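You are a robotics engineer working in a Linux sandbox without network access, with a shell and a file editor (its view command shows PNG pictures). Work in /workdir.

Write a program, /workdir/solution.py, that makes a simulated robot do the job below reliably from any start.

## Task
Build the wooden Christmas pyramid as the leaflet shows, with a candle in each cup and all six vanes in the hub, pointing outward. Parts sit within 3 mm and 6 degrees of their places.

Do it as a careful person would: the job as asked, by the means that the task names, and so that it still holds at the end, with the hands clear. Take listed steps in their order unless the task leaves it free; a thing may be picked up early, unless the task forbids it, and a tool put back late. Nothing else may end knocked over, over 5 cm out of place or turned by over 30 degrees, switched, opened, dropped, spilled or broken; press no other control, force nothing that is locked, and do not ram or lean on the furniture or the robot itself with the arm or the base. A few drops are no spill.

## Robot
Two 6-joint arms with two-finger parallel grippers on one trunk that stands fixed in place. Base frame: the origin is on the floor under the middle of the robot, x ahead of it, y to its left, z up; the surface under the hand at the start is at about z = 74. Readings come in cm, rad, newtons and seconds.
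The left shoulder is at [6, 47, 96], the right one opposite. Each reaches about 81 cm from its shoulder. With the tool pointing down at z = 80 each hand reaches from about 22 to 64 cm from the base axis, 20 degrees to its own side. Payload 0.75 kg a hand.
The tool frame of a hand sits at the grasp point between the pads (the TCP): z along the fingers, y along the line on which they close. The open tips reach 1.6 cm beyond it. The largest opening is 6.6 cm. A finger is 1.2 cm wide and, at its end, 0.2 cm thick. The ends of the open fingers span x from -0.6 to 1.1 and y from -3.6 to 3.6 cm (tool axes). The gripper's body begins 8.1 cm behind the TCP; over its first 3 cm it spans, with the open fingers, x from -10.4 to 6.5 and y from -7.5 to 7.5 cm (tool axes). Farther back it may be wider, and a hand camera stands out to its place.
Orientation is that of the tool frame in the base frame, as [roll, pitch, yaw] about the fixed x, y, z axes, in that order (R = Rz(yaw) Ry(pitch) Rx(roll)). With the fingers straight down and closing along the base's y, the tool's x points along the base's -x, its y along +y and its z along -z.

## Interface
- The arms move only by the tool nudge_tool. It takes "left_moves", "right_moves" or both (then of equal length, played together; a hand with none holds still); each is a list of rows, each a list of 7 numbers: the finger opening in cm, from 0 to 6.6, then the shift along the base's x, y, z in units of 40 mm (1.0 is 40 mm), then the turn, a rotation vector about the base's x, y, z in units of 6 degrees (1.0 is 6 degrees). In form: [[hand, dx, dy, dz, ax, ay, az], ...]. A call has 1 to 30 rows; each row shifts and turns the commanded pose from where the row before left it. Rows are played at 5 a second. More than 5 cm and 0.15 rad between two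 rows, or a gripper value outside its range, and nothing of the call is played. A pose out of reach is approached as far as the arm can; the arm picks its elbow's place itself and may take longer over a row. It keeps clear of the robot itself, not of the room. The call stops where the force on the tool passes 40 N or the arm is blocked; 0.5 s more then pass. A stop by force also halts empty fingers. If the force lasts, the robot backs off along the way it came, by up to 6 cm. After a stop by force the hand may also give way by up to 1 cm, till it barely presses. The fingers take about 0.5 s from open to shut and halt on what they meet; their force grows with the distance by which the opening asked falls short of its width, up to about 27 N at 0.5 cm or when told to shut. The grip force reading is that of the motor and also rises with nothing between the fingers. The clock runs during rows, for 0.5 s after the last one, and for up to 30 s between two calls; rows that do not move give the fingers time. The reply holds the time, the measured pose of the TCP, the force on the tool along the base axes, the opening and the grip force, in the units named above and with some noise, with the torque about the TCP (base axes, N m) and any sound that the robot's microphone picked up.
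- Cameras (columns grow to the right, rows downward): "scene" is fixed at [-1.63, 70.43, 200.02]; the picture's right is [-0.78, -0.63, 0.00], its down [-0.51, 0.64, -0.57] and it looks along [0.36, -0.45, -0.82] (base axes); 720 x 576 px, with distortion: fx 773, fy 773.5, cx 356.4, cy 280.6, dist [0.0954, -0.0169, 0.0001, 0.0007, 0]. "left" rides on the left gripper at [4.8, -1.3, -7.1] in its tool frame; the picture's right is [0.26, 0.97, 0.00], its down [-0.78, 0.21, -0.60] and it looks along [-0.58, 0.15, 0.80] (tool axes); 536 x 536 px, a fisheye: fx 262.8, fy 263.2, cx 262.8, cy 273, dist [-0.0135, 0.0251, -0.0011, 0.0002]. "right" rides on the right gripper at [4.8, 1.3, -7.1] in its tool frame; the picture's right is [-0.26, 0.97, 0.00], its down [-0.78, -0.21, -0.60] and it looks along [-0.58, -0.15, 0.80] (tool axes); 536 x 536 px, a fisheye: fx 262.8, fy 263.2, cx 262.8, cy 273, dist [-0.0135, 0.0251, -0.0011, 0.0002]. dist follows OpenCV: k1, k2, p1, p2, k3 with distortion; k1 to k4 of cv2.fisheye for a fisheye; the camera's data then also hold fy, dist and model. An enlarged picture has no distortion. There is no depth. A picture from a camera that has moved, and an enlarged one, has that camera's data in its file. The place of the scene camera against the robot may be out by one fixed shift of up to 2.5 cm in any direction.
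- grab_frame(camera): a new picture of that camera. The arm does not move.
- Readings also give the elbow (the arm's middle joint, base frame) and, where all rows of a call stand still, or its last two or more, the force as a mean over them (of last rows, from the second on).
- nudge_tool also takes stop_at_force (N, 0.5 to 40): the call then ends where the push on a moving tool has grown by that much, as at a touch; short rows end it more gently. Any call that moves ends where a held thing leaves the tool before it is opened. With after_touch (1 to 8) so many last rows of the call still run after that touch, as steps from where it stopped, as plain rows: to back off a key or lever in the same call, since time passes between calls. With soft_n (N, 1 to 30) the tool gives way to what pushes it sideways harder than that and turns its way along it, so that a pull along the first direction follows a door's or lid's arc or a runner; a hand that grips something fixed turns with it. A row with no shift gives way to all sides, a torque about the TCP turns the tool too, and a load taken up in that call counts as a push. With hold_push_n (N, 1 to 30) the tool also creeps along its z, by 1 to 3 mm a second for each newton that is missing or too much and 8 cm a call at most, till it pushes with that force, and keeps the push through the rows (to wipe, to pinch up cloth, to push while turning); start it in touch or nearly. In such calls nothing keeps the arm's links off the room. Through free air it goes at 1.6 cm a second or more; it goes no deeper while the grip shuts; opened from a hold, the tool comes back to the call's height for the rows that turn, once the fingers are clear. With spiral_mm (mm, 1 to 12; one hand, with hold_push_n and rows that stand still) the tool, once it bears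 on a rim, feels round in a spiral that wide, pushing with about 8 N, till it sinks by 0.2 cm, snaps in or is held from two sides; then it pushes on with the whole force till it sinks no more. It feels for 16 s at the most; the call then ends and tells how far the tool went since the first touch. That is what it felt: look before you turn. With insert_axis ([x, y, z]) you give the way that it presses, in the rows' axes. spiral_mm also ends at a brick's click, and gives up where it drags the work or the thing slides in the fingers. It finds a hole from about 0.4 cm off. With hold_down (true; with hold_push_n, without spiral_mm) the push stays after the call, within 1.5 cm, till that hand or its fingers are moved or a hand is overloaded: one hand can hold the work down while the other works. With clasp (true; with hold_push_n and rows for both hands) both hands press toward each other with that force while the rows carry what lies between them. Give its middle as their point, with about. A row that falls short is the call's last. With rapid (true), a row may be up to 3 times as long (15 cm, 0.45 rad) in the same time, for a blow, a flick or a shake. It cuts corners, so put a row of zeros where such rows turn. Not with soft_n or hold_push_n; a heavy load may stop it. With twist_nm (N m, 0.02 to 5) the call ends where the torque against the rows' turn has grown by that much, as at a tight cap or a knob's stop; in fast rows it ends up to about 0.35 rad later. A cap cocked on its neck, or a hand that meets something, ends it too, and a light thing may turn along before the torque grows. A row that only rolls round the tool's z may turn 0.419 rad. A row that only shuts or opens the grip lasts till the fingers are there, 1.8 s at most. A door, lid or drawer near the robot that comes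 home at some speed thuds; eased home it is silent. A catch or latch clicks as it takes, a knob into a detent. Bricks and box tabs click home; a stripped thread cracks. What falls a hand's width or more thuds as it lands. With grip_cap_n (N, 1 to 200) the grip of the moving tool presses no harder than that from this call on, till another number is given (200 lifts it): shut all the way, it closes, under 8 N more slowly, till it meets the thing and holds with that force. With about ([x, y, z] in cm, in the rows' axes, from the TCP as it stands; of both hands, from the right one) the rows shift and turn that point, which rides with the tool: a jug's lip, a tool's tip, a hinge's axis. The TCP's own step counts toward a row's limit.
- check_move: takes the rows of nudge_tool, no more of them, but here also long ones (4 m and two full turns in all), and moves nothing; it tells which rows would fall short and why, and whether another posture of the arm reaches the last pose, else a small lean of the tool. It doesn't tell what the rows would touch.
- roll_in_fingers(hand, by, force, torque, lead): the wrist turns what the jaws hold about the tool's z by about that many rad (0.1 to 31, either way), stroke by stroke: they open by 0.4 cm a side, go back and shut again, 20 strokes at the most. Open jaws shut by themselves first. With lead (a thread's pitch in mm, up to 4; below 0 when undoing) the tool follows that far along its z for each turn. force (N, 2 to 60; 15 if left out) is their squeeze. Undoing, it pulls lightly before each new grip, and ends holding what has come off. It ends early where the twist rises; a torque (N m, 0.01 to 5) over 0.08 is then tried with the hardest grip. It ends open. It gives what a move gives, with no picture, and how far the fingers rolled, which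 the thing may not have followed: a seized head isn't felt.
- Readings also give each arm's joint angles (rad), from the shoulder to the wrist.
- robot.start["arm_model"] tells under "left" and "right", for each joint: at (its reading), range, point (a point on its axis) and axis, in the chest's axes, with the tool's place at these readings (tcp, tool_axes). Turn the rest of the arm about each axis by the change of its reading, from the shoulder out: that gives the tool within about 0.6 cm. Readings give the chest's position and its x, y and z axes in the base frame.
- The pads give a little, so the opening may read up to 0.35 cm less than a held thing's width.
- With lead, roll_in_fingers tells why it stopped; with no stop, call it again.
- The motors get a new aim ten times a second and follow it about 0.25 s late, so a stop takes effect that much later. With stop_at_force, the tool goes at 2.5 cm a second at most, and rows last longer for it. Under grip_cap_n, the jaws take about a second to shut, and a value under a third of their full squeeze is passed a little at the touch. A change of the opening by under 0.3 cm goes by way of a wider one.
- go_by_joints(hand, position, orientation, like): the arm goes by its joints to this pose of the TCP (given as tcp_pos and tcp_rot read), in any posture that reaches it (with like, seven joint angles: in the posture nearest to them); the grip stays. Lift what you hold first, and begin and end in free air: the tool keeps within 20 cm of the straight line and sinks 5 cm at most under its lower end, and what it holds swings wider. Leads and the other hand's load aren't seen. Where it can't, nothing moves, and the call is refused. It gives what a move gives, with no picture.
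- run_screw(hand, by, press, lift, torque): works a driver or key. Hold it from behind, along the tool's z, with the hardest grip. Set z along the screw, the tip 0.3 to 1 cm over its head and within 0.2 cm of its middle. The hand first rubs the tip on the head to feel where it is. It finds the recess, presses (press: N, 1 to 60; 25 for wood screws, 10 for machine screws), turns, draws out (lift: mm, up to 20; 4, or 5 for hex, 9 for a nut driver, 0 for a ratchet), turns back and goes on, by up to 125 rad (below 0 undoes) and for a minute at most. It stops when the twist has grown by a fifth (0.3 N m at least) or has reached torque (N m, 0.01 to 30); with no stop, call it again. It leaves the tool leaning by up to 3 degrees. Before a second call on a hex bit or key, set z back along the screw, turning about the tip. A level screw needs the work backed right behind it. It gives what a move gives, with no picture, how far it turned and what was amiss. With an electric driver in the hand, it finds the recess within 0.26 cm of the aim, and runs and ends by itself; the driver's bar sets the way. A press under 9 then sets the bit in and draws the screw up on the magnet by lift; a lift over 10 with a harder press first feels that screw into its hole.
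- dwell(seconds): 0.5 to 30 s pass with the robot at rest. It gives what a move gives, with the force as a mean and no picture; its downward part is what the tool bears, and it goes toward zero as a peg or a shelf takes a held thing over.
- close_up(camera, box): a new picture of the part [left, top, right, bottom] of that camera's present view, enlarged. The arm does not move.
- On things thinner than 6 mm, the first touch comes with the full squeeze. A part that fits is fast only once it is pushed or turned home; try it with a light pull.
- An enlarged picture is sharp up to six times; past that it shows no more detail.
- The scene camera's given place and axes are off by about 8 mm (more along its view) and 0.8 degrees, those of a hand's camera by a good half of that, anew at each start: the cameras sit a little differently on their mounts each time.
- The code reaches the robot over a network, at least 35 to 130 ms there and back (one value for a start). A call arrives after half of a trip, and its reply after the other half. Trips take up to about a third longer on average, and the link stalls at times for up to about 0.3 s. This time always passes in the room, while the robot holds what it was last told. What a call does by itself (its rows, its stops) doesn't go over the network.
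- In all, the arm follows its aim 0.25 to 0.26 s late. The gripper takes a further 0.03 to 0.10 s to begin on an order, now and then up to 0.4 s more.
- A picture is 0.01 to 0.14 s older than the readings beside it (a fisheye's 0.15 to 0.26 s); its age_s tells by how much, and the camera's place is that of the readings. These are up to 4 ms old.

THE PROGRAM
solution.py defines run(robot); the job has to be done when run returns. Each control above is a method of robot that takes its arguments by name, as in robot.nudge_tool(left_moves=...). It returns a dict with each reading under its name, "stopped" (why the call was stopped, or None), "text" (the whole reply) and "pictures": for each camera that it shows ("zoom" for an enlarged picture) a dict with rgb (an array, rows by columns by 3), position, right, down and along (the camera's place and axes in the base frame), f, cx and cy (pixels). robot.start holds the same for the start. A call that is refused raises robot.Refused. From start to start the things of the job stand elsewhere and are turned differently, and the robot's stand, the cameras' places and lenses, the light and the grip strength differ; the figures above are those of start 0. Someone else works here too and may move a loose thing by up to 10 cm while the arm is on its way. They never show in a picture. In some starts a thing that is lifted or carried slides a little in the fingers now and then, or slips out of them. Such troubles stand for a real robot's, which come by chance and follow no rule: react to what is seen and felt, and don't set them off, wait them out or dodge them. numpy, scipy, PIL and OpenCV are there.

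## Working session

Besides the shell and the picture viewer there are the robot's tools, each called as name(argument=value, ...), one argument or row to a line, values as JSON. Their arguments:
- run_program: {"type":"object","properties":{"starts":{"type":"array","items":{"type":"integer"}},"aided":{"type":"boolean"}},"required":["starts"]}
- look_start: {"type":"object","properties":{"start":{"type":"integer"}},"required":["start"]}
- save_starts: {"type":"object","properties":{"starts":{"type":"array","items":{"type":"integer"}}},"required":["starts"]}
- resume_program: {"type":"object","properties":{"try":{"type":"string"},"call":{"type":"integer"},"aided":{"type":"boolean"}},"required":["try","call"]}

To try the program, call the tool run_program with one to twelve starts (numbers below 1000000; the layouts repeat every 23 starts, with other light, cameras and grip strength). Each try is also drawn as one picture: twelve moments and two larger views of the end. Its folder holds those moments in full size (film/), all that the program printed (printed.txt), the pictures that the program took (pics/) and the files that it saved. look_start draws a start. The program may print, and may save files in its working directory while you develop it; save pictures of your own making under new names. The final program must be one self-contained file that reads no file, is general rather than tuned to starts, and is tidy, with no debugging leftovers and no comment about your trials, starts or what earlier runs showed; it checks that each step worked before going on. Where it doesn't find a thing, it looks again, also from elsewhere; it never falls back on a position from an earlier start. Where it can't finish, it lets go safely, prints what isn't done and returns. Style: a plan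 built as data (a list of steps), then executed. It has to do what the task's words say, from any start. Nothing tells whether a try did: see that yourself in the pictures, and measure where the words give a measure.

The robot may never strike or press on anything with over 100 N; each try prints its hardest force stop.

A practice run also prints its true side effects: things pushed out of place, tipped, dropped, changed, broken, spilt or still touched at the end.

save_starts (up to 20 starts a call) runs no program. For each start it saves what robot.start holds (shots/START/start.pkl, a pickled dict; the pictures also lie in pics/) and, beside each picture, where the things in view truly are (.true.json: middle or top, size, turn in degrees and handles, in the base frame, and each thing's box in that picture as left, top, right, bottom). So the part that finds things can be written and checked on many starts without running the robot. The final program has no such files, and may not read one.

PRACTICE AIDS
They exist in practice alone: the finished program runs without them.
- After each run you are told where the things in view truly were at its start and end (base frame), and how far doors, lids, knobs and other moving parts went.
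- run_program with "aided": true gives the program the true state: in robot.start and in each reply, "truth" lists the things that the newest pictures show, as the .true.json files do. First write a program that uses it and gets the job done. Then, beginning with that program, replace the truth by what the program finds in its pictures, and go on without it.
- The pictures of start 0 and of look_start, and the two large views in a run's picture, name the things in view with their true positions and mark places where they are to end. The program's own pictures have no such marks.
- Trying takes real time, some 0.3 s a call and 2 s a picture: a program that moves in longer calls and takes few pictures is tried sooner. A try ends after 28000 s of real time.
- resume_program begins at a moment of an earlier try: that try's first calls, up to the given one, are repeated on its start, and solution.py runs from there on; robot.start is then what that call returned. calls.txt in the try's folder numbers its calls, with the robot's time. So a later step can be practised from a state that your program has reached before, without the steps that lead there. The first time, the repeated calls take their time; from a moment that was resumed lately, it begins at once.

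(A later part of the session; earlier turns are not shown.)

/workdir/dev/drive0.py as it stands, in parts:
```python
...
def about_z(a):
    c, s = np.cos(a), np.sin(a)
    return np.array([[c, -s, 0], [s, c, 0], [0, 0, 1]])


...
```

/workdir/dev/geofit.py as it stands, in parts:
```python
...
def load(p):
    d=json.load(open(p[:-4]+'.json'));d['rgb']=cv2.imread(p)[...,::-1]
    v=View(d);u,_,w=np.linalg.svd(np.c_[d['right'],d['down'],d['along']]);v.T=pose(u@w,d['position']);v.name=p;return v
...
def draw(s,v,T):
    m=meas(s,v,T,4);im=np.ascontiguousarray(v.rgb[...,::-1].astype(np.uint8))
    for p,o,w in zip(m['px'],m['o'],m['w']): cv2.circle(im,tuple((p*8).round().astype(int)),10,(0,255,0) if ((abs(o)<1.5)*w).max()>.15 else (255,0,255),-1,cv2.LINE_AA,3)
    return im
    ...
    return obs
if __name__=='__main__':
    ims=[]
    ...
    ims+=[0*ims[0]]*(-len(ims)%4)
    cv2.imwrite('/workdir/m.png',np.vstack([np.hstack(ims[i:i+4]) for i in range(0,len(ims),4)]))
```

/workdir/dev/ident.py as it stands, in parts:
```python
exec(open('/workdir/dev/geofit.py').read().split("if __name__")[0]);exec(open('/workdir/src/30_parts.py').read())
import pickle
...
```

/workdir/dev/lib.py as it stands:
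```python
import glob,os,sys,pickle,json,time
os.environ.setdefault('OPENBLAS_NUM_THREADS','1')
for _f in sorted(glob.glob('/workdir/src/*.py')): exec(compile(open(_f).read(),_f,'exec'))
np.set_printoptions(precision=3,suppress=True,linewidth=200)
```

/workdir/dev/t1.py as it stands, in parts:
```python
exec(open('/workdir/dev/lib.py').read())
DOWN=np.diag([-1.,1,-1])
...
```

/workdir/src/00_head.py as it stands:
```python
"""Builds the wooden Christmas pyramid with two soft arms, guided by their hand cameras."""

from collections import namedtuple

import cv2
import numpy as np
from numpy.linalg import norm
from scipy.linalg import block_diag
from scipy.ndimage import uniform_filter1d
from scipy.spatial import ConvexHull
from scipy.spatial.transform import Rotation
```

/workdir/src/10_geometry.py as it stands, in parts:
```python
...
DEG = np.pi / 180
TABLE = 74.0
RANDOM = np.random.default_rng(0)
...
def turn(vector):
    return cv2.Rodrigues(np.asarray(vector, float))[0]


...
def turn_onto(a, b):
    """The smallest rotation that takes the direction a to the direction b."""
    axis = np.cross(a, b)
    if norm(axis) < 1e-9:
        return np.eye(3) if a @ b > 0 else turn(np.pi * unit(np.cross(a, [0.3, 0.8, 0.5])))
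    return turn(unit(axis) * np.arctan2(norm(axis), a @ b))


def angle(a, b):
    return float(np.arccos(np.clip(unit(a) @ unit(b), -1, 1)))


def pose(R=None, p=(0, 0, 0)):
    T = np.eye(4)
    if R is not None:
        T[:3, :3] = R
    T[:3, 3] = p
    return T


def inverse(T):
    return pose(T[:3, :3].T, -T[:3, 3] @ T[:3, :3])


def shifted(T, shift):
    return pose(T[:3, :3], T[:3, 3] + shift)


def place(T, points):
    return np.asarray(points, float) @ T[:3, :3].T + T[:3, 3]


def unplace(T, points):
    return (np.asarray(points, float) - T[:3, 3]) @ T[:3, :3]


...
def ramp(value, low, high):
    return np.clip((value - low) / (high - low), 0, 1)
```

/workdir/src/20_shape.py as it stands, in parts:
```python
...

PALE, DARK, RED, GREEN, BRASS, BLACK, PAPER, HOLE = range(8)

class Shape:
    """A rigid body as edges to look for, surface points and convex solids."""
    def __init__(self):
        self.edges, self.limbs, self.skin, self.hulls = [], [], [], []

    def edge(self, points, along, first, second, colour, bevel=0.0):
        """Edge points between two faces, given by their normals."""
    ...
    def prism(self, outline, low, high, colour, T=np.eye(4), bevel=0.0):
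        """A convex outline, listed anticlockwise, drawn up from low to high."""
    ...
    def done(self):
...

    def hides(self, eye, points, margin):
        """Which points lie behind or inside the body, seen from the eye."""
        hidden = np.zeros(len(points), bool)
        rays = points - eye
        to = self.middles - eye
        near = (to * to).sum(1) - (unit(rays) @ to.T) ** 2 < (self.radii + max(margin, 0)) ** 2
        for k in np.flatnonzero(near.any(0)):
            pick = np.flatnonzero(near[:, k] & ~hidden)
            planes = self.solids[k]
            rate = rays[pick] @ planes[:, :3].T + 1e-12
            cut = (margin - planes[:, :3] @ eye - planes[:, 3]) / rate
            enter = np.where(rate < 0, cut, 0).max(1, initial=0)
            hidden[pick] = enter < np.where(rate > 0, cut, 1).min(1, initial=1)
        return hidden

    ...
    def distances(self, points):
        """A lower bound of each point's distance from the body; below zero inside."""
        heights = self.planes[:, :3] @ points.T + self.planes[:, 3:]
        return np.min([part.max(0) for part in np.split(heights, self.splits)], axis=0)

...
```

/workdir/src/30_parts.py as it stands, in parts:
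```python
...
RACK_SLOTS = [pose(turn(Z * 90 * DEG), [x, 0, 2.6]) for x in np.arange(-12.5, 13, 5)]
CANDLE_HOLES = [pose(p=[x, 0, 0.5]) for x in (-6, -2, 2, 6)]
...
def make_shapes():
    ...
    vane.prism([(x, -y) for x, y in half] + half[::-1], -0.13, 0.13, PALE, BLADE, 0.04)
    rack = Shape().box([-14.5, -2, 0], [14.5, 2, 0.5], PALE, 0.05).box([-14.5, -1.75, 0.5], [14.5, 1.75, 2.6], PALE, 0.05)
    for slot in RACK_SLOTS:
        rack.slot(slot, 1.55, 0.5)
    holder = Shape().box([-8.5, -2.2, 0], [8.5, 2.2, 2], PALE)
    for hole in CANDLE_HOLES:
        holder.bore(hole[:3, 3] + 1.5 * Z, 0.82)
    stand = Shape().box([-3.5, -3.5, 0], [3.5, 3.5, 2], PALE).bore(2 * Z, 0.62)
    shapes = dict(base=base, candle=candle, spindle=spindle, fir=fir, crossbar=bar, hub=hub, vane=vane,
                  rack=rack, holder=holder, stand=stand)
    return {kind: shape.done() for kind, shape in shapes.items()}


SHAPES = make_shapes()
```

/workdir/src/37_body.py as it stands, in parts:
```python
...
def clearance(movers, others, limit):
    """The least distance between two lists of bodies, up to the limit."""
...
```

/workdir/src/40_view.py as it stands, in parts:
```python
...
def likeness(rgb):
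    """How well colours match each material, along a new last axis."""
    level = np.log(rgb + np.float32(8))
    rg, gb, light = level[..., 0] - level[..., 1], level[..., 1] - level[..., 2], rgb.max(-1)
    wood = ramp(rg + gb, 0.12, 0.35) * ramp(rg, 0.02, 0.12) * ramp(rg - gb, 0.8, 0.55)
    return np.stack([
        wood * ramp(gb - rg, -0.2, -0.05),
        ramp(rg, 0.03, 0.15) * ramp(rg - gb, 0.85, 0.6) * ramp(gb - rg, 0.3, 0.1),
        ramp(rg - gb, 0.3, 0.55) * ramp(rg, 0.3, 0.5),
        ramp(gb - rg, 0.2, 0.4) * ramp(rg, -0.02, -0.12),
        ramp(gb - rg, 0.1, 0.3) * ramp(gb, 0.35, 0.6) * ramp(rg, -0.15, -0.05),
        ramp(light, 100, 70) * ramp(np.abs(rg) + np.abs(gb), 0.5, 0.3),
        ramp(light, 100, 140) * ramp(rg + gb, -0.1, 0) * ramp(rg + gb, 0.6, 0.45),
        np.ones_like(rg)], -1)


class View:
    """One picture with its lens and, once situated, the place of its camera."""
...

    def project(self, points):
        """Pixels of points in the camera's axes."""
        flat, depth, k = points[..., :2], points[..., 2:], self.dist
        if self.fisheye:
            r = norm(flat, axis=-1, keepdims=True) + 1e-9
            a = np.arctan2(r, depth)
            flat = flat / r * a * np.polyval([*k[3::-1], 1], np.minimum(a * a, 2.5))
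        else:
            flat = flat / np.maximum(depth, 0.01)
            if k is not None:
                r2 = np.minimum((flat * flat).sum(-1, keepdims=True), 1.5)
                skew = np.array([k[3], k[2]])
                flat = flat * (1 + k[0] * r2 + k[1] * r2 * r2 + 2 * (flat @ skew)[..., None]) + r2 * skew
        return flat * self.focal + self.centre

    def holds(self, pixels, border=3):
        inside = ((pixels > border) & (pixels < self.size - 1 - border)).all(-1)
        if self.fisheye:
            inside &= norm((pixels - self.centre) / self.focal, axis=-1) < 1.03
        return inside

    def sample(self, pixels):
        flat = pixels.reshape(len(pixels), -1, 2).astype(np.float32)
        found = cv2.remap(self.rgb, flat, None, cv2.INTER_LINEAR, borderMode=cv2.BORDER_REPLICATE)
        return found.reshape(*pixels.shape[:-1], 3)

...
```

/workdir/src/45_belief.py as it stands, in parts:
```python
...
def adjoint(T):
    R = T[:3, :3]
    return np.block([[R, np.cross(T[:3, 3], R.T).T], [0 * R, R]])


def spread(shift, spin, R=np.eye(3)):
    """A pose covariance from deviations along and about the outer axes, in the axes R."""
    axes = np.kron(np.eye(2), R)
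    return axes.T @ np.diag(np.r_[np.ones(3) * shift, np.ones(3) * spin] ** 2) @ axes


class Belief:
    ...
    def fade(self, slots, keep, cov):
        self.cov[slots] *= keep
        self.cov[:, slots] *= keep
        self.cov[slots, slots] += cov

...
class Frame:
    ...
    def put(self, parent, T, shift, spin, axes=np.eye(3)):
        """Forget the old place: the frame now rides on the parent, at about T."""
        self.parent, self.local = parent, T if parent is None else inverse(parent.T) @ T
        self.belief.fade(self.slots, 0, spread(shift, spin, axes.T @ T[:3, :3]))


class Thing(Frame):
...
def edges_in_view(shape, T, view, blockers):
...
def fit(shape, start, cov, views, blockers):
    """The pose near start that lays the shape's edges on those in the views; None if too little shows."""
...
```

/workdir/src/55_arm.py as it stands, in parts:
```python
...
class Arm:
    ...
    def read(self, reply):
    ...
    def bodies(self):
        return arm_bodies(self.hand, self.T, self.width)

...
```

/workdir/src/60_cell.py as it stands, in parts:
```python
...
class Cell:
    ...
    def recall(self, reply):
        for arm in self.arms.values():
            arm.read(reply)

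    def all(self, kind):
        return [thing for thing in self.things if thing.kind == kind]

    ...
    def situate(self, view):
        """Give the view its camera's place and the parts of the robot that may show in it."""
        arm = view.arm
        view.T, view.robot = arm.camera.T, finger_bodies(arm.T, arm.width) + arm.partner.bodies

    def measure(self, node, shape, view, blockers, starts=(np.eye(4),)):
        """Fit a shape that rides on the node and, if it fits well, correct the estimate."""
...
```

run_program(
  starts=[0,1,2,3,4,6,8,13,14,19],
  aided=true,
)

```text
start 0: the program ran to its end; ended at 65 s after 40 calls; force stops 0; side effects: none; picture: runs/017_start0/film.png
truly, at the start (base frame, cm): pyramid base middle [51.9, 6.3, 83.0], turned -102.0 degrees; small red candle middle [35.3, 35.8, 78.1], turned -97.0 degrees; small red candle middle [34.8, 31.8, 78.1], turned -97.0 degrees; small red candle middle [34.3, 27.9, 78.1], turned -97.0 degrees; small red candle middle [33.8, 23.9, 78.1], turned -97.0 degrees; carousel spindle middle [43.1, 35.7, 83.4], turned -73.0 degrees; turned fir middle [60.2, 24.9, 78.0], turned -69.0 degrees; red crossbar middle [69.0, 39.8, 74.6], turned 152.0 degrees; fan hub middle [55.5, -17.7, 76.6], turned -89.0 degrees; fan vane middle [41.2, -11.1, 76.6], turned -2.0 degrees; fan vane middle [41.1, -16.1, 76.6], turned -2.0 degrees; fan vane middle [58.9, -28.5, 75.0], turned 35.0 degrees; fan vane middle [31.7, -28.4, 75.9], turned -62.0 degrees; fan vane middle [47.2, -30.5, 75.0], turned -23.0 degrees; fan vane middle [46.9, -46.0, 75.0], turned 50.0 degrees; candle block middle [34.6, 29.9, 75.0], turned -97.0 degrees
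truly, at the end (base frame, cm): pyramid base middle [51.9, 6.3, 83.0], turned -102.0 degrees; small red candle middle [35.3, 35.8, 78.1], turned -97.0 degrees; small red candle middle [34.8, 31.8, 78.1], turned -97.0 degrees; small red candle middle [34.3, 27.9, 78.1], turned -97.0 degrees; small red candle middle [33.8, 23.9, 78.1], turned -97.0 degrees; carousel spindle middle [43.1, 35.7, 83.4], turned -73.0 degrees; turned fir middle [60.2, 24.9, 78.0], turned -69.0 degrees; red crossbar middle [69.0, 39.8, 74.6], turned 152.0 degrees; fan hub middle [55.5, -17.7, 76.6], turned -89.0 degrees; fan vane middle [41.2, -11.1, 76.6], turned -2.0 degrees; fan vane middle [41.1, -16.1, 76.6], turned -2.0 degrees; fan vane middle [58.9, -28.5, 75.0], turned 35.0 degrees; fan vane middle [31.7, -28.4, 75.9], turned -62.0 degrees; fan vane middle [47.2, -30.5, 75.0], turned -23.0 degrees; fan vane middle [46.9, -46.0, 75.0], turned 50.0 degrees; vane block middle [36.6, -23.5, 75.3], turned -92.0 degrees
[] 18 cpu 0.67578292

start 1: the program ran to its end; ended at 68 s after 40 calls; force stops 0; side effects: none; picture: runs/017_start1/film.png
truly, at the start (base frame, cm): pyramid base middle [52.9, 11.3, 83.0], turned -167.0 degrees; small red candle middle [32.8, 41.7, 78.1], turned -74.0 degrees; small red candle middle [33.9, 37.8, 78.1], turned -74.0 degrees; small red candle middle [35.0, 34.0, 78.1], turned -74.0 degrees; small red candle middle [36.1, 30.1, 78.1], turned -74.0 degrees; carousel spindle middle [50.3, 43.9, 84.4], turned -89.0 degrees; turned fir middle [63.3, 30.7, 78.0], turned -76.0 degrees; red crossbar middle [67.5, 45.6, 74.6], turned -149.0 degrees; fan hub middle [64.5, -9.1, 76.6], turned -3.0 degrees; fan vane middle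 [46.8, -11.7, 75.0], turned 90.0 degrees; fan vane middle [34.2, 18.9, 75.0], turned -110.0 degrees; fan vane middle [32.7, -32.8, 75.0], turned -101.0 degrees; fan vane middle [35.8, -6.6, 76.0], turned -96.0 degrees; fan vane middle [57.1, -21.1, 75.0], turned -178.0 degrees; fan vane middle [43.2, -34.5, 75.3], turned 85.0 degrees; candle block middle [34.5, 35.9, 75.0], turned -74.0 degrees
truly, at the end (base frame, cm): pyramid base middle [52.9, 11.3, 83.0], turned -167.0 degrees; small red candle middle [32.8, 41.7, 78.1], turned -74.0 degrees; small red candle middle [33.9, 37.8, 78.1], turned -74.0 degrees; small red candle middle [35.0, 34.0, 78.1], turned -74.0 degrees; small red candle middle [36.1, 30.1, 78.1], turned -74.0 degrees; carousel spindle middle [50.3, 43.9, 84.4], turned -89.0 degrees; turned fir middle [63.3, 30.7, 78.0], turned -76.0 degrees; red crossbar middle [67.5, 45.6, 74.6], turned -149.0 degrees; fan hub middle [64.5, -9.1, 76.6], turned -3.0 degrees; fan vane middle [46.8, -11.7, 75.0], turned 90.0 degrees; fan vane middle [34.2, 18.9, 75.0], turned -110.0 degrees; fan vane middle [32.7, -32.8, 75.0], turned -101.0 degrees; fan vane middle [35.8, -6.6, 76.0], turned -96.0 degrees; fan vane middle [57.1, -21.1, 75.0], turned -178.0 degrees; fan vane middle [43.2, -34.5, 75.3], turned 85.0 degrees; vane block middle [37.3, -21.5, 75.3], turned -89.0 degrees
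[] 18 cpu 0.68999349

start 2: the program ran to its end; ended at 66 s after 40 calls; force stops 0; side effects: none; picture: runs/017_start2/film.png
truly, at the start (base frame, cm): pyramid base middle [57.2, 16.5, 83.0], turned -87.0 degrees; small red candle middle [41.2, 44.8, 78.1], turned -81.0 degrees; small red candle middle [41.9, 40.8, 78.1], turned -81.0 degrees; small red candle middle [42.5, 36.9, 78.1], turned -81.0 degrees; small red candle middle [43.1, 32.9, 78.1], turned -81.0 degrees; carousel spindle middle [55.9, 59.5, 83.4], turned -160.0 degrees; turned fir middle [60.1, 36.7, 78.0], turned -21.0 degrees; red crossbar middle [75.9, 36.8, 74.6], turned -91.0 degrees; fan hub middle [68.2, -13.3, 76.6], turned -43.0 degrees; fan vane middle [36.6, -15.3, 75.0], turned -100.0 degrees; fan vane middle [52.0, -1.0, 75.0], turned -51.0 degrees; fan vane middle [38.6, 13.2, 75.0], turned 95.0 degrees; fan vane middle [52.5, -33.1, 75.0], turned -124.0 degrees; fan vane middle [54.3, -14.0, 75.0], turned -97.0 degrees; fan vane middle [45.8, -23.8, 76.6], turned 0.0 degrees; vane block middle [41.6, -11.3, 75.3], turned -90.0 degrees
truly, at the end (base frame, cm): pyramid base middle [57.2, 16.5, 83.0], turned -87.0 degrees; small red candle middle [41.2, 44.8, 78.1], turned -81.0 degrees; small red candle middle [41.9, 40.8, 78.1], turned -81.0 degrees; small red candle middle [42.5, 36.9, 78.1], turned -81.0 degrees; small red candle middle [43.1, 32.9, 78.1], turned -81.0 degrees; carousel spindle middle [55.9, 59.5, 83.4], turned -160.0 degrees; turned fir middle [60.1, 36.7, 78.0], turned -21.0 degrees; red crossbar middle [75.9, 36.8, 74.6], turned -91.0 degrees; fan hub middle [68.2, -13.3, 76.6], turned -43.0 degrees; fan vane middle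 [36.6, -15.3, 75.0], turned -100.0 degrees; fan vane middle [52.0, -1.0, 75.0], turned -51.0 degrees; fan vane middle [38.6, 13.2, 75.0], turned 95.0 degrees; fan vane middle [52.5, -33.1, 75.0], turned -124.0 degrees; fan vane middle [54.3, -14.0, 75.0], turned -97.0 degrees; fan vane middle [45.8, -23.8, 76.6], turned 0.0 degrees; candle block middle [42.2, 38.8, 75.0], turned -81.0 degrees
[] 18 cpu 0.6524208

start 3: the program ran to its end; ended at 65 s after 40 calls; force stops 0; side effects: none; picture: runs/017_start3/film.png
truly, at the start (base frame, cm): pyramid base middle [59.5, 11.7, 83.0], turned -103.0 degrees; small red candle middle [39.1, 44.3, 78.1], turned -95.0 degrees; small red candle middle [38.8, 40.3, 78.1], turned -95.0 degrees; small red candle middle [38.5, 36.3, 78.1], turned -95.0 degrees; small red candle middle [38.2, 32.3, 78.1], turned -95.0 degrees; carousel spindle middle [49.9, 52.9, 83.9], turned -22.0 degrees; turned fir middle [41.2, 9.0, 78.0], turned -88.0 degrees; red crossbar middle [57.0, 30.5, 74.6], turned -18.0 degrees; fan hub middle [58.3, -21.9, 76.6], turned -70.0 degrees; fan vane middle [56.2, -13.3, 75.0], turned 174.0 degrees; fan vane middle [44.5, -5.6, 76.6], turned 0.0 degrees; fan vane middle [44.4, -10.6, 76.6], turned 0.0 degrees; fan vane middle [48.2, -25.4, 75.0], turned -83.0 degrees; fan vane middle [60.7, -35.7, 75.0], turned -52.0 degrees; fan vane middle [47.0, -43.7, 75.0], turned -124.0 degrees; candle block middle [38.7, 38.3, 75.0], turned -95.0 degrees
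truly, at the end (base frame, cm): pyramid base middle [59.5, 11.7, 83.0], turned -103.0 degrees; small red candle middle [39.1, 44.3, 78.1], turned -95.0 degrees; small red candle middle [38.8, 40.3, 78.1], turned -95.0 degrees; small red candle middle [38.5, 36.3, 78.1], turned -95.0 degrees; small red candle middle [38.2, 32.3, 78.1], turned -95.0 degrees; carousel spindle middle [49.9, 52.9, 83.9], turned -22.0 degrees; turned fir middle [41.2, 9.0, 78.0], turned -88.0 degrees; red crossbar middle [57.0, 30.5, 74.6], turned -18.0 degrees; fan hub middle [58.3, -21.9, 76.6], turned -70.0 degrees; fan vane middle [56.2, -13.3, 75.0], turned 174.0 degrees; fan vane middle [44.5, -5.6, 76.6], turned 0.0 degrees; fan vane middle [44.4, -10.6, 76.6], turned 0.0 degrees; fan vane middle [48.2, -25.4, 75.0], turned -83.0 degrees; fan vane middle [60.7, -35.7, 75.0], turned -52.0 degrees; fan vane middle [47.0, -43.7, 75.0], turned -124.0 degrees; candle block middle [38.7, 38.3, 75.0], turned -95.0 degrees
[] 18 cpu 0.656107479

start 4: the program ran to its end; ended at 69 s after 40 calls; force stops 0; side effects: none; picture: runs/017_start4/film.png
truly, at the start (base frame, cm): pyramid base middle [48.3, 2.4, 83.0], turned -90.0 degrees; small red candle middle [39.4, 40.8, 78.1], turned -96.0 degrees; small red candle middle [39.0, 36.9, 78.1], turned -96.0 degrees; small red candle middle [38.5, 32.9, 78.1], turned -96.0 degrees; small red candle middle [38.1, 28.9, 78.1], turned -96.0 degrees; carousel spindle middle [57.7, 42.9, 83.9], turned -80.0 degrees; turned fir middle [48.1, 21.7, 78.0], turned 7.0 degrees; red crossbar middle [58.7, 24.7, 74.6], turned 110.0 degrees; fan hub middle [61.0, -15.7, 76.6], turned -171.0 degrees; fan vane middle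 [31.4, 16.3, 75.0], turned -130.0 degrees; fan vane middle [32.3, -9.2, 76.0], turned 98.0 degrees; fan vane middle [32.4, -49.7, 75.0], turned 138.0 degrees; fan vane middle [48.0, -27.1, 75.0], turned -11.0 degrees; fan vane middle [33.5, -24.0, 76.6], turned -4.0 degrees; fan vane middle [49.8, -43.6, 75.0], turned -31.0 degrees; vane block middle [29.9, -16.2, 75.3], turned -94.0 degrees
truly, at the end (base frame, cm): pyramid base middle [48.3, 2.4, 83.0], turned -90.0 degrees; small red candle middle [39.4, 40.8, 78.1], turned -96.0 degrees; small red candle middle [39.0, 36.9, 78.1], turned -96.0 degrees; small red candle middle [38.5, 32.9, 78.1], turned -96.0 degrees; small red candle middle [38.1, 28.9, 78.1], turned -96.0 degrees; carousel spindle middle [57.7, 42.9, 83.9], turned -80.0 degrees; turned fir middle [48.1, 21.7, 78.0], turned 7.0 degrees; red crossbar middle [58.7, 24.7, 74.6], turned 110.0 degrees; fan hub middle [61.0, -15.7, 76.6], turned -171.0 degrees; fan vane middle [31.4, 16.3, 75.0], turned -130.0 degrees; fan vane middle [32.3, -9.2, 76.0], turned 98.0 degrees; fan vane middle [32.4, -49.7, 75.0], turned 138.0 degrees; fan vane middle [48.0, -27.1, 75.0], turned -11.0 degrees; fan vane middle [33.5, -24.0, 76.6], turned -4.0 degrees; fan vane middle [49.8, -43.6, 75.0], turned -31.0 degrees; vane block middle [29.9, -16.2, 75.3], turned -94.0 degrees
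[] 18 cpu 0.675459139

start 6: the program ran to its end; ended at 67 s after 40 calls; force stops 0; side effects: none; picture: runs/017_start6/film.png
truly, at the start (base frame, cm): pyramid base middle [50.9, 13.4, 83.0], turned -78.0 degrees; small red candle middle [28.8, 43.2, 78.1], turned -73.0 degrees; small red candle middle [30.0, 39.4, 78.1], turned -73.0 degrees; small red candle middle [31.1, 35.6, 78.1], turned -73.0 degrees; small red candle middle [32.3, 31.7, 78.1], turned -73.0 degrees; carousel spindle middle [58.3, 59.3, 83.9], turned -169.0 degrees; turned fir middle [51.3, 36.7, 78.0], turned 22.0 degrees; red crossbar middle [64.0, 45.9, 74.6], turned 0.0 degrees; fan hub middle [49.9, -11.6, 76.6], turned -66.0 degrees; fan vane middle [29.1, 13.1, 75.0], turned -164.0 degrees; fan vane middle [36.2, -6.5, 76.6], turned 0.0 degrees; fan vane middle [36.2, -11.5, 76.6], turned 0.0 degrees; fan vane middle [27.9, -31.7, 75.0], turned -95.0 degrees; fan vane middle [36.2, -21.5, 76.6], turned 0.0 degrees; fan vane middle [51.6, -25.7, 75.0], turned -7.0 degrees; vane block middle [32.0, -14.0, 75.3], turned -90.0 degrees
truly, at the end (base frame, cm): pyramid base middle [50.9, 13.4, 83.0], turned -78.0 degrees; small red candle middle [28.8, 43.2, 78.1], turned -73.0 degrees; small red candle middle [30.0, 39.4, 78.1], turned -73.0 degrees; small red candle middle [31.1, 35.6, 78.1], turned -73.0 degrees; small red candle middle [32.3, 31.7, 78.1], turned -73.0 degrees; carousel spindle middle [58.3, 59.3, 83.9], turned -169.0 degrees; turned fir middle [51.3, 36.7, 78.0], turned 22.0 degrees; red crossbar middle [64.0, 45.9, 74.6], turned 0.0 degrees; fan hub middle [49.9, -11.6, 76.6], turned -66.0 degrees; fan vane middle [29.1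, 13.1, 75.0], turned -164.0 degrees; fan vane middle [36.2, -6.5, 76.6], turned 0.0 degrees; fan vane middle [36.2, -11.5, 76.6], turned 0.0 degrees; fan vane middle [27.9, -31.7, 75.0], turned -95.0 degrees; fan vane middle [36.2, -21.5, 76.6], turned 0.0 degrees; fan vane middle [51.6, -25.7, 75.0], turned -7.0 degrees; candle block middle [30.6, 37.5, 75.0], turned -73.0 degrees
[] 18 cpu 0.69611926

start 8: the program ran to its end; ended at 66 s after 40 calls; force stops 0; side effects: none; picture: runs/017_start8/film.png
truly, at the start (base frame, cm): pyramid base middle [51.1, -3.3, 83.0], turned 90.0 degrees; small red candle middle [27.9, 29.2, 78.1], turned -78.0 degrees; small red candle middle [28.8, 25.3, 78.1], turned -78.0 degrees; small red candle middle [29.7, 21.4, 78.1], turned -78.0 degrees; small red candle middle [30.5, 17.5, 78.1], turned -78.0 degrees; carousel spindle middle [38.2, 24.6, 83.4], turned 103.0 degrees; turned fir middle [30.6, -2.9, 78.0], turned 42.0 degrees; red crossbar middle [58.3, 24.1, 74.6], turned 53.0 degrees; fan hub middle [57.5, -26.9, 76.6], turned -75.0 degrees; fan vane middle [41.7, -20.1, 75.0], turned -177.0 degrees; fan vane middle [30.7, -13.6, 75.0], turned 177.0 degrees; fan vane middle [26.3, -34.9, 75.0], turned 86.0 degrees; fan vane middle [45.4, -29.6, 75.0], turned -13.0 degrees; fan vane middle [48.8, -41.0, 75.0], turned -10.0 degrees; fan vane middle [34.7, -44.8, 75.3], turned 93.0 degrees; spindle block middle [42.5, 15.9, 75.0], turned -88.0 degrees
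truly, at the end (base frame, cm): pyramid base middle [51.1, -3.3, 83.0], turned 90.0 degrees; small red candle middle [27.9, 29.2, 78.1], turned -78.0 degrees; small red candle middle [28.8, 25.3, 78.1], turned -78.0 degrees; small red candle middle [29.7, 21.4, 78.1], turned -78.0 degrees; small red candle middle [30.5, 17.5, 78.1], turned -78.0 degrees; carousel spindle middle [38.2, 24.6, 83.4], turned 103.0 degrees; turned fir middle [30.6, -2.9, 78.0], turned 42.0 degrees; red crossbar middle [58.3, 24.1, 74.6], turned 53.0 degrees; fan hub middle [57.5, -26.9, 76.6], turned -75.0 degrees; fan vane middle [41.7, -20.1, 75.0], turned -177.0 degrees; fan vane middle [30.7, -13.6, 75.0], turned 177.0 degrees; fan vane middle [26.3, -34.9, 75.0], turned 86.0 degrees; fan vane middle [45.4, -29.6, 75.0], turned -13.0 degrees; fan vane middle [48.8, -41.0, 75.0], turned -10.0 degrees; fan vane middle [34.7, -44.8, 75.3], turned 93.0 degrees; vane block middle [32.0, -34.0, 75.3], turned -90.0 degrees
[] 18 cpu 0.677564419

start 13: the program ran to its end; ended at 67 s after 40 calls; force stops 0; side effects: none; picture: runs/017_start13/film.png
truly, at the start (base frame, cm): pyramid base middle [55.5, -1.4, 83.0], turned 106.0 degrees; small red candle middle [33.7, 28.2, 78.1], turned -83.0 degrees; small red candle middle [34.1, 24.2, 78.1], turned -83.0 degrees; small red candle middle [34.6, 20.2, 78.1], turned -83.0 degrees; small red candle middle [35.0, 16.2, 78.1], turned -83.0 degrees; carousel spindle middle [65.6, 33.2, 83.4], turned -29.0 degrees; turned fir middle [36.7, -2.7, 78.0], turned 6.0 degrees; red crossbar middle [62.3, 16.8, 74.6], turned 10.0 degrees; fan hub middle [63.1, -25.6, 76.6], turned 24.0 degrees; fan vane middle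 [47.0, -27.7, 75.0], turned 75.0 degrees; fan vane middle [35.4, -17.5, 75.0], turned 59.0 degrees; fan vane middle [40.0, -57.2, 75.0], turned -162.0 degrees; fan vane middle [64.3, -38.4, 75.0], turned -46.0 degrees; fan vane middle [46.2, -44.1, 75.0], turned 80.0 degrees; fan vane middle [54.1, -41.1, 75.0], turned -93.0 degrees; vane block middle [37.1, -32.3, 75.3], turned -99.0 degrees
truly, at the end (base frame, cm): pyramid base middle [55.5, -1.4, 83.0], turned 106.0 degrees; small red candle middle [33.7, 28.2, 78.1], turned -83.0 degrees; small red candle middle [34.1, 24.2, 78.1], turned -83.0 degrees; small red candle middle [34.6, 20.2, 78.1], turned -83.0 degrees; small red candle middle [35.0, 16.2, 78.1], turned -83.0 degrees; carousel spindle middle [65.6, 33.2, 83.4], turned -29.0 degrees; turned fir middle [36.7, -2.7, 78.0], turned 6.0 degrees; red crossbar middle [62.3, 16.8, 74.6], turned 10.0 degrees; fan hub middle [63.1, -25.6, 76.6], turned 24.0 degrees; fan vane middle [47.0, -27.7, 75.0], turned 75.0 degrees; fan vane middle [35.4, -17.5, 75.0], turned 59.0 degrees; fan vane middle [40.0, -57.2, 75.0], turned -162.0 degrees; fan vane middle [64.3, -38.4, 75.0], turned -46.0 degrees; fan vane middle [46.2, -44.1, 75.0], turned 80.0 degrees; fan vane middle [54.1, -41.1, 75.0], turned -93.0 degrees; vane block middle [37.1, -32.3, 75.3], turned -99.0 degrees
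[] 18 cpu 0.67206596

start 14: the program ran to its end; ended at 67 s after 40 calls; force stops 0; side effects: none; picture: runs/017_start14/film.png
truly, at the start (base frame, cm): pyramid base middle [40.2, 11.8, 83.0], turned -74.0 degrees; small red candle middle [30.1, 44.4, 78.1], turned -83.0 degrees; small red candle middle [30.6, 40.4, 78.1], turned -83.0 degrees; small red candle middle [31.1, 36.5, 78.1], turned -83.0 degrees; small red candle middle [31.6, 32.5, 78.1], turned -83.0 degrees; carousel spindle middle [61.9, 51.2, 83.4], turned 171.0 degrees; turned fir middle [42.2, 47.6, 78.0], turned -52.0 degrees; red crossbar middle [59.2, 19.0, 74.6], turned 99.0 degrees; fan hub middle [55.9, -9.1, 76.6], turned -85.0 degrees; fan vane middle [44.4, -7.6, 75.0], turned -12.0 degrees; fan vane middle [32.3, -45.8, 75.0], turned -96.0 degrees; fan vane middle [35.4, -17.4, 76.6], turned 3.0 degrees; fan vane middle [47.2, -19.3, 75.0], turned 23.0 degrees; fan vane middle [57.7, -29.2, 75.0], turned 20.0 degrees; fan vane middle [44.0, -36.3, 75.0], turned -34.0 degrees; vane block middle [31.4, -20.2, 75.3], turned -87.0 degrees
truly, at the end (base frame, cm): pyramid base middle [40.2, 11.8, 83.0], turned -74.0 degrees; small red candle middle [30.1, 44.4, 78.1], turned -83.0 degrees; small red candle middle [30.6, 40.4, 78.1], turned -83.0 degrees; small red candle middle [31.1, 36.5, 78.1], turned -83.0 degrees; small red candle middle [31.6, 32.5, 78.1], turned -83.0 degrees; carousel spindle middle [61.9, 51.2, 83.4], turned 171.0 degrees; turned fir middle [42.2, 47.6, 78.0], turned -52.0 degrees; red crossbar middle [59.2, 19.0, 74.6], turned 99.0 degrees; fan hub middle [55.9, -9.1, 76.6], turned -85.0 degrees; fan vane middle [44.4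, -7.6, 75.0], turned -12.0 degrees; fan vane middle [32.3, -45.8, 75.0], turned -96.0 degrees; fan vane middle [35.4, -17.4, 76.6], turned 3.0 degrees; fan vane middle [47.2, -19.3, 75.0], turned 23.0 degrees; fan vane middle [57.7, -29.2, 75.0], turned 20.0 degrees; fan vane middle [44.0, -36.3, 75.0], turned -34.0 degrees; vane block middle [31.4, -20.2, 75.3], turned -87.0 degrees
[{'name': 'pyramid leaflet', 'centre': [79.1, 14.5, 87.3], 'size': [42.0, 19.3, 26.5], 'yaw': -91.0, 'tilt': 0, 'foot_top_z': [74.0, 100.5]}] 19 cpu 0.74822235

start 19: the program ran to its end; ended at 65 s after 40 calls; force stops 0; side effects: none; picture: runs/017_start19/film.png
truly, at the start (base frame, cm): pyramid base middle [56.5, 1.6, 83.0], turned -114.0 degrees; small red candle middle [34.4, 27.4, 78.1], turned -92.0 degrees; small red candle middle [34.3, 23.4, 78.1], turned -92.0 degrees; small red candle middle [34.2, 19.4, 78.1], turned -92.0 degrees; small red candle middle [34.1, 15.4, 78.1], turned -92.0 degrees; carousel spindle middle [65.5, 34.7, 83.4], turned -60.0 degrees; turned fir middle [36.1, 7.4, 78.0], turned -179.0 degrees; red crossbar middle [44.7, 30.4, 74.6], turned -83.0 degrees; fan hub middle [57.0, -20.6, 76.6], turned 88.0 degrees; fan vane middle [32.1, -7.0, 75.0], turned 152.0 degrees; fan vane middle [41.2, -21.5, 76.6], turned 0.0 degrees; fan vane middle [47.0, -33.2, 75.0], turned 53.0 degrees; fan vane middle [66.4, -32.1, 75.0], turned 111.0 degrees; fan vane middle [30.1, -24.8, 75.0], turned 81.0 degrees; fan vane middle [44.7, -48.0, 75.0], turned -168.0 degrees; candle block middle [34.2, 21.4, 75.0], turned -92.0 degrees
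truly, at the end (base frame, cm): pyramid base middle [56.5, 1.6, 83.0], turned -114.0 degrees; small red candle middle [34.4, 27.4, 78.1], turned -92.0 degrees; small red candle middle [34.3, 23.4, 78.1], turned -92.0 degrees; small red candle middle [34.2, 19.4, 78.1], turned -92.0 degrees; small red candle middle [34.1, 15.4, 78.1], turned -92.0 degrees; carousel spindle middle [65.5, 34.7, 83.4], turned -60.0 degrees; turned fir middle [36.1, 7.4, 78.0], turned -179.0 degrees; red crossbar middle [44.7, 30.4, 74.6], turned -83.0 degrees; fan hub middle [57.0, -20.6, 76.6], turned 88.0 degrees; fan vane middle [32.1, -7.0, 75.0], turned 152.0 degrees; fan vane middle [41.2, -21.5, 76.6], turned 0.0 degrees; fan vane middle [47.0, -33.2, 75.0], turned 53.0 degrees; fan vane middle [66.4, -32.1, 75.0], turned 111.0 degrees; fan vane middle [30.1, -24.8, 75.0], turned 81.0 degrees; fan vane middle [44.7, -48.0, 75.0], turned -168.0 degrees; vane block middle [37.0, -29.0, 75.3], turned -90.0 degrees
[] 18 cpu 0.6544862
```

```bash
cd /workdir; python3 - <<'EOF'
p='/workdir/src/20_shape.py';s=open(p).read()
s=s.replace("PALE, DARK, RED, GREEN, BRASS, BLACK, PAPER, HOLE = range(8)","PALE, DARK, RED, GREEN, BRASS, BLACK, PAPER, BLUE, HOLE = range(9)")
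s=s.replace('''    def hides(self, eye''','''    @cached_property
    def rests(self):
        """The poses in which the body can lie on the table, upright first."""
        weights = [ConvexHull(h).volume for h in self.hulls]
        centre = np.average([h.mean(0) for h in self.hulls], axis=0, weights=weights)
        faces = ConvexHull(self.corners).equations
        found = {}
        for *down, offset in faces[np.argsort(faces[:, 2])]:
            height = -offset - centre @ down
            if (faces[:, :3] @ (centre + height * np.array(down)) + faces[:, 3]).max() < 1e-6:
                found.setdefault(round(height, 1), pose(turn_onto(np.array(down), -Z), (TABLE - offset) * Z))
        return list(found.values())

    def hides(self, eye''')
open(p,'w').write(s)
p='/workdir/src/00_head.py';s=open(p).read()
s=s.replace("from collections import namedtuple\n","from collections import namedtuple\nfrom functools import cached_property\n")
open(p,'w').write(s)
p='/workdir/src/40_view.py';s=open(p).read()
s=s.replace("        np.ones_like(rg)], -1)","        ramp(rg + gb, -0.08, -0.2) * ramp(gb, 0.05, 0),\n        np.ones_like(rg)], -1)")
s=s.replace('''    def project(self, points):''','''    @cached_property
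    def materials(self):
        return np.moveaxis(likeness(self.rgb) * 255, -1, 0).astype(np.uint8)

    def project(self, points):''')
s=s.replace('''    def sample(self, pixels):''','''    def uncovered(self, bodies):
        """The pixels that show none of the bodies."""
        mask = np.ones(self.size[::-1], np.uint8)
        for shape, T in bodies:
            for hull in shape.hulls:
                if len(hull) <= 16:
                    hull = (hull[:, None] + hull).reshape(-1, 3) / 2
                points = place(inverse(self.T) @ T, hull)
                points = points[points[:, 2] > 0.15 * norm(points, axis=1)]
                if len(points):
                    outline = cv2.convexHull(self.project(points).round().astype(np.int32))
                    cv2.polylines(cv2.fillConvexPoly(mask, outline, 0), [outline], True, 0, 3)
        return mask > 0

    def sample(self, pixels):''')
open(p,'w').write(s)
p='/workdir/src/30_parts.py';s=open(p).read()
s=s.replace('''    shapes = dict(base''','''    leaflet = Shape().prism([(-9.65, 0), (9.65, 0), (3.8, 26.5)], -21, 21, PAPER, pose(turn(X * 90 * DEG)))
    shapes = dict(base''').replace("stand=stand)","stand=stand, leaflet=leaflet)")
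open(p,'w').write(s)
EOF
cat > src/70_search.py <<'EOF'
# ---------------------------------------------------------------- finding things

FIXTURES = ("base", "holder", "rack", "stand", "leaflet")


def on_table(shape, T):
    """The resting pose nearest to T."""
    rest = min(shape.rests, key=lambda rest: abs(place(rest, shape.middle)[2] - place(T, shape.middle)[2])
               + 3 * (abs(rest[2, 2] - T[2, 2]) if len(shape.limbs) else norm(rest[2, :3] - T[2, :3])))
    M = T[:3, :3] @ rest[:3, :3].T
    if len(shape.limbs) and abs(rest[2, 2]) < 0.99:
        M = np.outer(T[:3, 2], rest[:3, 2])
    rest = pose(about_z(np.arctan2(M[1, 0] - M[0, 1], M[0, 0] + M[1, 1]))) @ rest
    return shifted(rest, (place(T, shape.middle) - place(rest, shape.middle)) * [1, 1, 0])


class Search:
    """Looks in a set of views for things that the known ones do not explain."""

    CORNER, CELL, COUNTS = np.array([14, -84, TABLE]), 0.4, np.array([230, 420, 70])

    def __init__(self, views, known):
        self.views, self.known, self.grids = views, known, {}
        self.masks = [view.uncovered(known + view.robot) for view in views]
        self.floor = self.CORNER + np.stack(np.meshgrid(range(92), range(168), 0, indexing="ij"), -1)[:, :, 0]

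    def votes(self, points, colour):
        """How many views show the colour at each point, and how many see the point at all."""
        yes, every = np.zeros((2, *points.shape[:-1]), np.float32)
        for view, mask in zip(self.views, self.masks):
            pixels = view.project(unplace(view.T, points).astype(np.float32))
            u, v = np.moveaxis(np.clip(pixels + 0.5, 0, view.size - 1).astype(int), -1, 0)
            sees = view.holds(pixels) & mask[v, u]
            yes += sees * view.materials[colour][v, u] / 255
            every += sees
        return yes, every

    def filled(self, points, colour):
        """From 0 to 1: how surely there is something of this colour at each point."""
        if colour not in self.grids:
            self.grids[colour] = np.full(self.COUNTS.prod(), -1, np.int8)
        grid = self.grids[colour]
        cells = np.moveaxis(((points - self.CORNER) / self.CELL).astype(int), -1, 0)
        cells = np.ravel_multi_index(tuple(cells), self.COUNTS, mode="clip")
        new = np.unique(cells[grid[cells] < 0])
        yes, every = self.votes(self.CORNER + (np.c_[np.unravel_index(new, self.COUNTS)] + 0.5) * self.CELL, colour)
        grid[new] = 100 * (yes + 0.1) / (3 * every - 2 * yes + 0.5)
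        return grid[cells] / 100 * (points[..., 2] > TABLE - 0.3)

    def table_outline(self):
        yes, every = self.votes(self.floor, BLUE)
        blue = cv2.morphologyEx((yes > 0.5 * every).astype(np.uint8), cv2.MORPH_OPEN, np.ones((2, 2)))
        labels = cv2.connectedComponents(cv2.dilate(blue, np.ones((3, 3))))[1] * blue
        top = labels == np.bincount(labels[labels > 0], minlength=1).argmax()
        return ConvexHull(self.floor[top][:, :2]).equations

    def scores(self, shape, R, p):
        """For a stack of poses: how well the shape is filled and the air beside it empty."""
        skin = shape.skin[np.random.default_rng(0).permutation(len(shape.skin))]
        kinds = skin[:, 6] * 2 + (np.abs(skin[:, 5]) > 0.7)
        skin = np.vstack([skin[kinds == kind][:40] for kind in np.unique(kinds)])
        total = 0
        for colour in np.unique(skin[:, 6]).astype(int):
            points, normals = np.split(skin[skin[:, 6] == colour, :6], 2, axis=1)
            air = points + (0.7 + shape.radius / 25) * normals
            inner, outer = (np.swapaxes(R @ v.T, 1, 2) + p[:, None] for v in (points - 0.12 * normals, air))
            weights = (shape.distances(air) > 0.4) * (1.01 - (R[:, 2] @ normals.T) ** 2)
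            total = total + self.filled(inner, colour).mean(1) - 2 * (inner[..., 2] < TABLE - 0.3).mean(1)
            total = total - 0.7 * (self.filled(outer, colour) * weights).sum(1) / weights.sum(1)
        return total

    def guesses(self, shape, seeds, tilt):
        """Poses that score well, best first, from random trials that lean by about tilt."""
        def jolt(count, size):
            return Rotation.from_rotvec(RANDOM.normal(0, 1, (count, 3)) * size).as_matrix()

        def distinct(R, middles, scores, count):
            order = np.argsort(-scores)
            way = R[:, :, 2] if len(shape.limbs) else R[:, :, 0]
            keys = np.c_[middles[:, :2] / 3, way * 1.5][order].round()
            return order[np.sort(np.unique(keys, axis=0, return_index=True)[1])[:count]]

        count = int(np.clip(30 * len(seeds), 1500, 5000))
        rests = np.array(shape.rests if shape.portable else shape.rests[:1])
        rests = rests[RANDOM.integers(len(rests), size=count)]
        R = jolt(count, [tilt, tilt, 0]) @ jolt(count, 9 * Z) @ rests[:, :3, :3]
        hits = shape.skin[RANDOM.integers(len(shape.skin), size=count), :3]
        middles = seeds[RANDOM.integers(len(seeds), size=count)] + (R @ (shape.middle - hits)[..., None])[..., 0]
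        middles[:, 2] = rests[:, 2, :3] @ shape.middle + rests[:, 2, 3] + RANDOM.uniform(0, 5 * tilt, count)
        best = distinct(R, middles, self.scores(shape, R, middles - R @ shape.middle), 40)
        R, middles = R[best], middles[best]
        for size in np.geomspace(1, 0.15, 16 if tilt else 8):
            size = size * (np.arange(20 * len(R)) % 20 > 0)[:, None] * [1, 1, 1]
            R = jolt(len(size), size * [tilt / 2, tilt / 2, 0.3]) @ R.repeat(20, 0)
            middles = middles.repeat(20, 0) + RANDOM.normal(0, size * [1, 1, tilt] * (0.4 + shape.radius / 12))
            scores = self.scores(shape, R, middles - R @ shape.middle)
            best = scores.reshape(-1, 20).argmax(1) + np.arange(0, len(R), 20)
            R, middles, scores = R[best], middles[best], scores[best]
        return [pose(R[k], middles[k] - R[k] @ shape.middle) for k in distinct(R, middles, scores, 5) if scores[k] > 0.1]

    def check(self, shape, T, tilt):
        """Fit the edges in the best views; give a mark from 0 to 1 and the pose."""
        def worth(pair):
            view, mask = pair
            pixels = view.project(unplace(view.T, place(T, shape.cloud)))
            u, v = pixels[view.holds(pixels)].astype(int).T
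            return -mask[v, u].sum() / norm(view.T[:3, 3] - T[:3, 3])

        views = [view for view, _ in sorted(zip(self.views, self.masks), key=worth)[:4]]
        size = 0.3 + shape.radius / 40
        cov = spread([size, size, 0.05 + 0.7 * tilt], [0.008 + 0.3 * tilt] * 2 + [0.7 / shape.radius], T[:3, :3])
        about = adjoint(pose(p=shape.middle))
        found = fit(shape, T, about @ cov @ about.T, views, self.known)
        if found is None or found.seen < 0.25 or clearance([(shape, found.T)], self.known, 0) < -shape.nesting:
            return 0, T
        return found.quality, found.T

    def find(self, shape, allowed, likely=()):
        """The best mark and pose for a thing of this shape over the allowed part of the table."""
        found = [(0, None)] + [self.check(shape, T, 0) for T in likely
                               if self.scores(shape, T[None, :3, :3], T[None, :3, 3])[0] > 0.05]
        spots = self.floor[allowed(self.floor)]
        spots = np.vstack([spots + 0.9 * Z, spots + [0.5, 0.5, 2.0], spots + [0.5, 0, 3.5]])
        seeds = spots[self.filled(spots, shape.colour) > 0.45]
        for tilt in (0, 0.6)[:1 + shape.portable] if len(seeds) else ():
            for T in self.guesses(shape, seeds, tilt) if max(mark for mark, _ in found) < 0.72 else ():
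                if max(mark for mark, _ in found) < 0.8:
                    mark, T = self.check(shape, T, tilt)
                    found.append((mark - 0.08 * tilt, T))
        return max(found, key=lambda pair: pair[0])


EOF
python3 - <<'EOF'
p='/workdir/src/30_parts.py';s=open(p).read()
s=s.replace('''    return {kind: shape.done()''','''    for part in (candle, spindle, fir, bar, hub, vane):
        part.portable = True
    return {kind: shape.done()''')
open(p,'w').write(s)
p='/workdir/src/20_shape.py';s=open(p).read()
s=s.replace('''self.hulls = [], [], [], []
''','''self.hulls = [], [], [], []
        self.portable, self.nesting = False, 1.5
''')
open(p,'w').write(s)
EOF
cat > dev/det.py <<'EOF'
exec(open('/workdir/dev/lib.py').read())
exec(open('/workdir/dev/draw.py').read())
class Fake:
    def __init__(s,start): s.start=start
def go(st,show=False):
    start,log,truth=pickle.load(open(f'/workdir/runs/017_start{st}/log.pkl','rb'));t0=time.time()
    cell=Cell(Fake(start));views=[]
    for h,p,r in log:
        v=View(p);v.arm=cell.arms[h];v.readings=r;views.append(v)
    def again(things=(),fingers=False):
        out=[]
        for v in views:
            cell.recall(v.readings)
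            if fingers:
                for f,sh in v.arm.fr: r=cell.measure(f,sh,v,[]) if 0 else None
            for t in things:
                r=cell.measure(t,t.shape,v,cell.bodies([t]));out.append('%.0f'%(100*r.quality) if r else '-')
        for v in views: cell.recall(v.readings);cell.situate(v)
        return ' '.join(out)
    again();E=Search(views,[]).table_outline();allowed=lambda p:(p[...,:2]@E[:,:2].T+E[:,2]).max(-1)<0
    def add(kind,T,free=False):
        t=Thing(cell.belief,kind);cell.things.append(t);R=on_table(t.shape,T)
        if abs(place(R,t.shape.middle)[2]-place(T,t.shape.middle)[2])<.25 and angle(R[:3,2],T[:3,2])<.06 or not t.shape.portable: t.put(None,R,[2,2,.01],[.002,.002,.1])
        else: t.put(None,T,.5,.1)
        return t
    for i in (0,6,1,7,5,11):
        m,T=Search([views[i]],[]).find(SHAPES['base'],allowed);print('base',i,'%.2f'%m,end=' ')
        if m>.6: break
    b=add('base',T);views.sort(key=lambda v:norm(v.T[:3,3]-b.middle));print(again([b]),'%.1fs'%(time.time()-t0))
    E=Search(views,cell.bodies()).table_outline();marks=[m]
    for kind in ['fir','crossbar','spindle','rack','holder']+['candle']*4+['hub','stand']+['vane']*6+['leaflet']:
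        likely=[t.T@s for t in cell.all('holder') for s in CANDLE_HOLES] if kind=='candle' else [t.T@s@pose(about_z(a)) for t in cell.all('rack') for s in RACK_SLOTS for a in (0,np.pi)] if kind=='vane' else []
        likely=[L for L in likely if all(norm(L[:3,3]-t.T[:3,3])>1 for t in cell.all(kind))]
        m,T=Search(views,cell.bodies()).find(SHAPES[kind],allowed,likely)
        if m>.4:
            t=add(kind,T);marks.append(m)
            if not t.shape.portable or 1: t.belief.fade(t.slots,0.25,spread(.01,.002))
            if kind!='leaflet': again([t])
        else: print('MISSING',kind,'%.2f'%m)
    out=[]
    for t,m in zip(cell.things,marks):
        c=[np.array(u['centre']) for u in truth if KIND[u['name']]==t.kind]
        e=min([norm(x-t.middle) for x in c],default=np.nan);out.append(f"{t.kind[:4]} {m*100:.0f}/{e*10:.0f}"+'!!'*int(e>.4))
    print(st,' '.join(out),'%.1fs'%(time.time()-t0))
    if show:
        ims=[overlay(v,cell.bodies()) for v in views[:2]+views[-2:]];cv2.imwrite('/workdir/m.png',np.vstack([np.hstack(ims[:2]),np.hstack(ims[2:])]))
    return cell
if __name__=='__main__':
    for st in sys.argv[1:]: go(st,len(sys.argv)==2)
EOF
cat > dev/draw.py <<'EOF'
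KIND={'pyramid base':'base','small red candle':'candle','carousel spindle':'spindle','turned fir':'fir','red crossbar':'crossbar','fan hub':'hub','fan vane':'vane','candle block':'holder','vane block':'rack','spindle block':'stand','pyramid leaflet':'leaflet'}
def overlay(view,bodies,scale=1.4):
    im=cv2.resize(np.ascontiguousarray(view.rgb[...,::-1].astype(np.uint8)),None,fx=scale,fy=scale,interpolation=cv2.INTER_CUBIC)
    robot=view.robot;view.robot=[];every=bodies+robot
    for k,(s,T) in enumerate(every):
        px=edges_in_view(s,T,view,every[:k]+every[k+1:])[0][0]
        for p in px: cv2.circle(im,tuple((((p+.5)*scale-.5)*8).round().astype(int)),6,(0,255,0) if k<len(bodies) else (0,255,255),-1,cv2.LINE_AA,3)
    view.robot=robot
    return im
EOF
python3 dev/det.py 0
```

```text
base 0 0.60 base 6 0.14 base 1 0.75 78 78 77 76 86 68 73 73 67 65 68 - 2.6s
MISSING leaflet 0.16
0 base 75/4!! fir 56/4!! cros 92/4!! spin 84/4!! rack 65/5!! hold 75/5!! cand 85/4!! cand 79/5!! cand 76/5!! cand 68/5!! hub 75/4 stan 85/5!! vane 83/4 vane 82/5!! vane 72/5!! vane 73/5!! vane 77/4!! vane 66/4!! 12.7s
```

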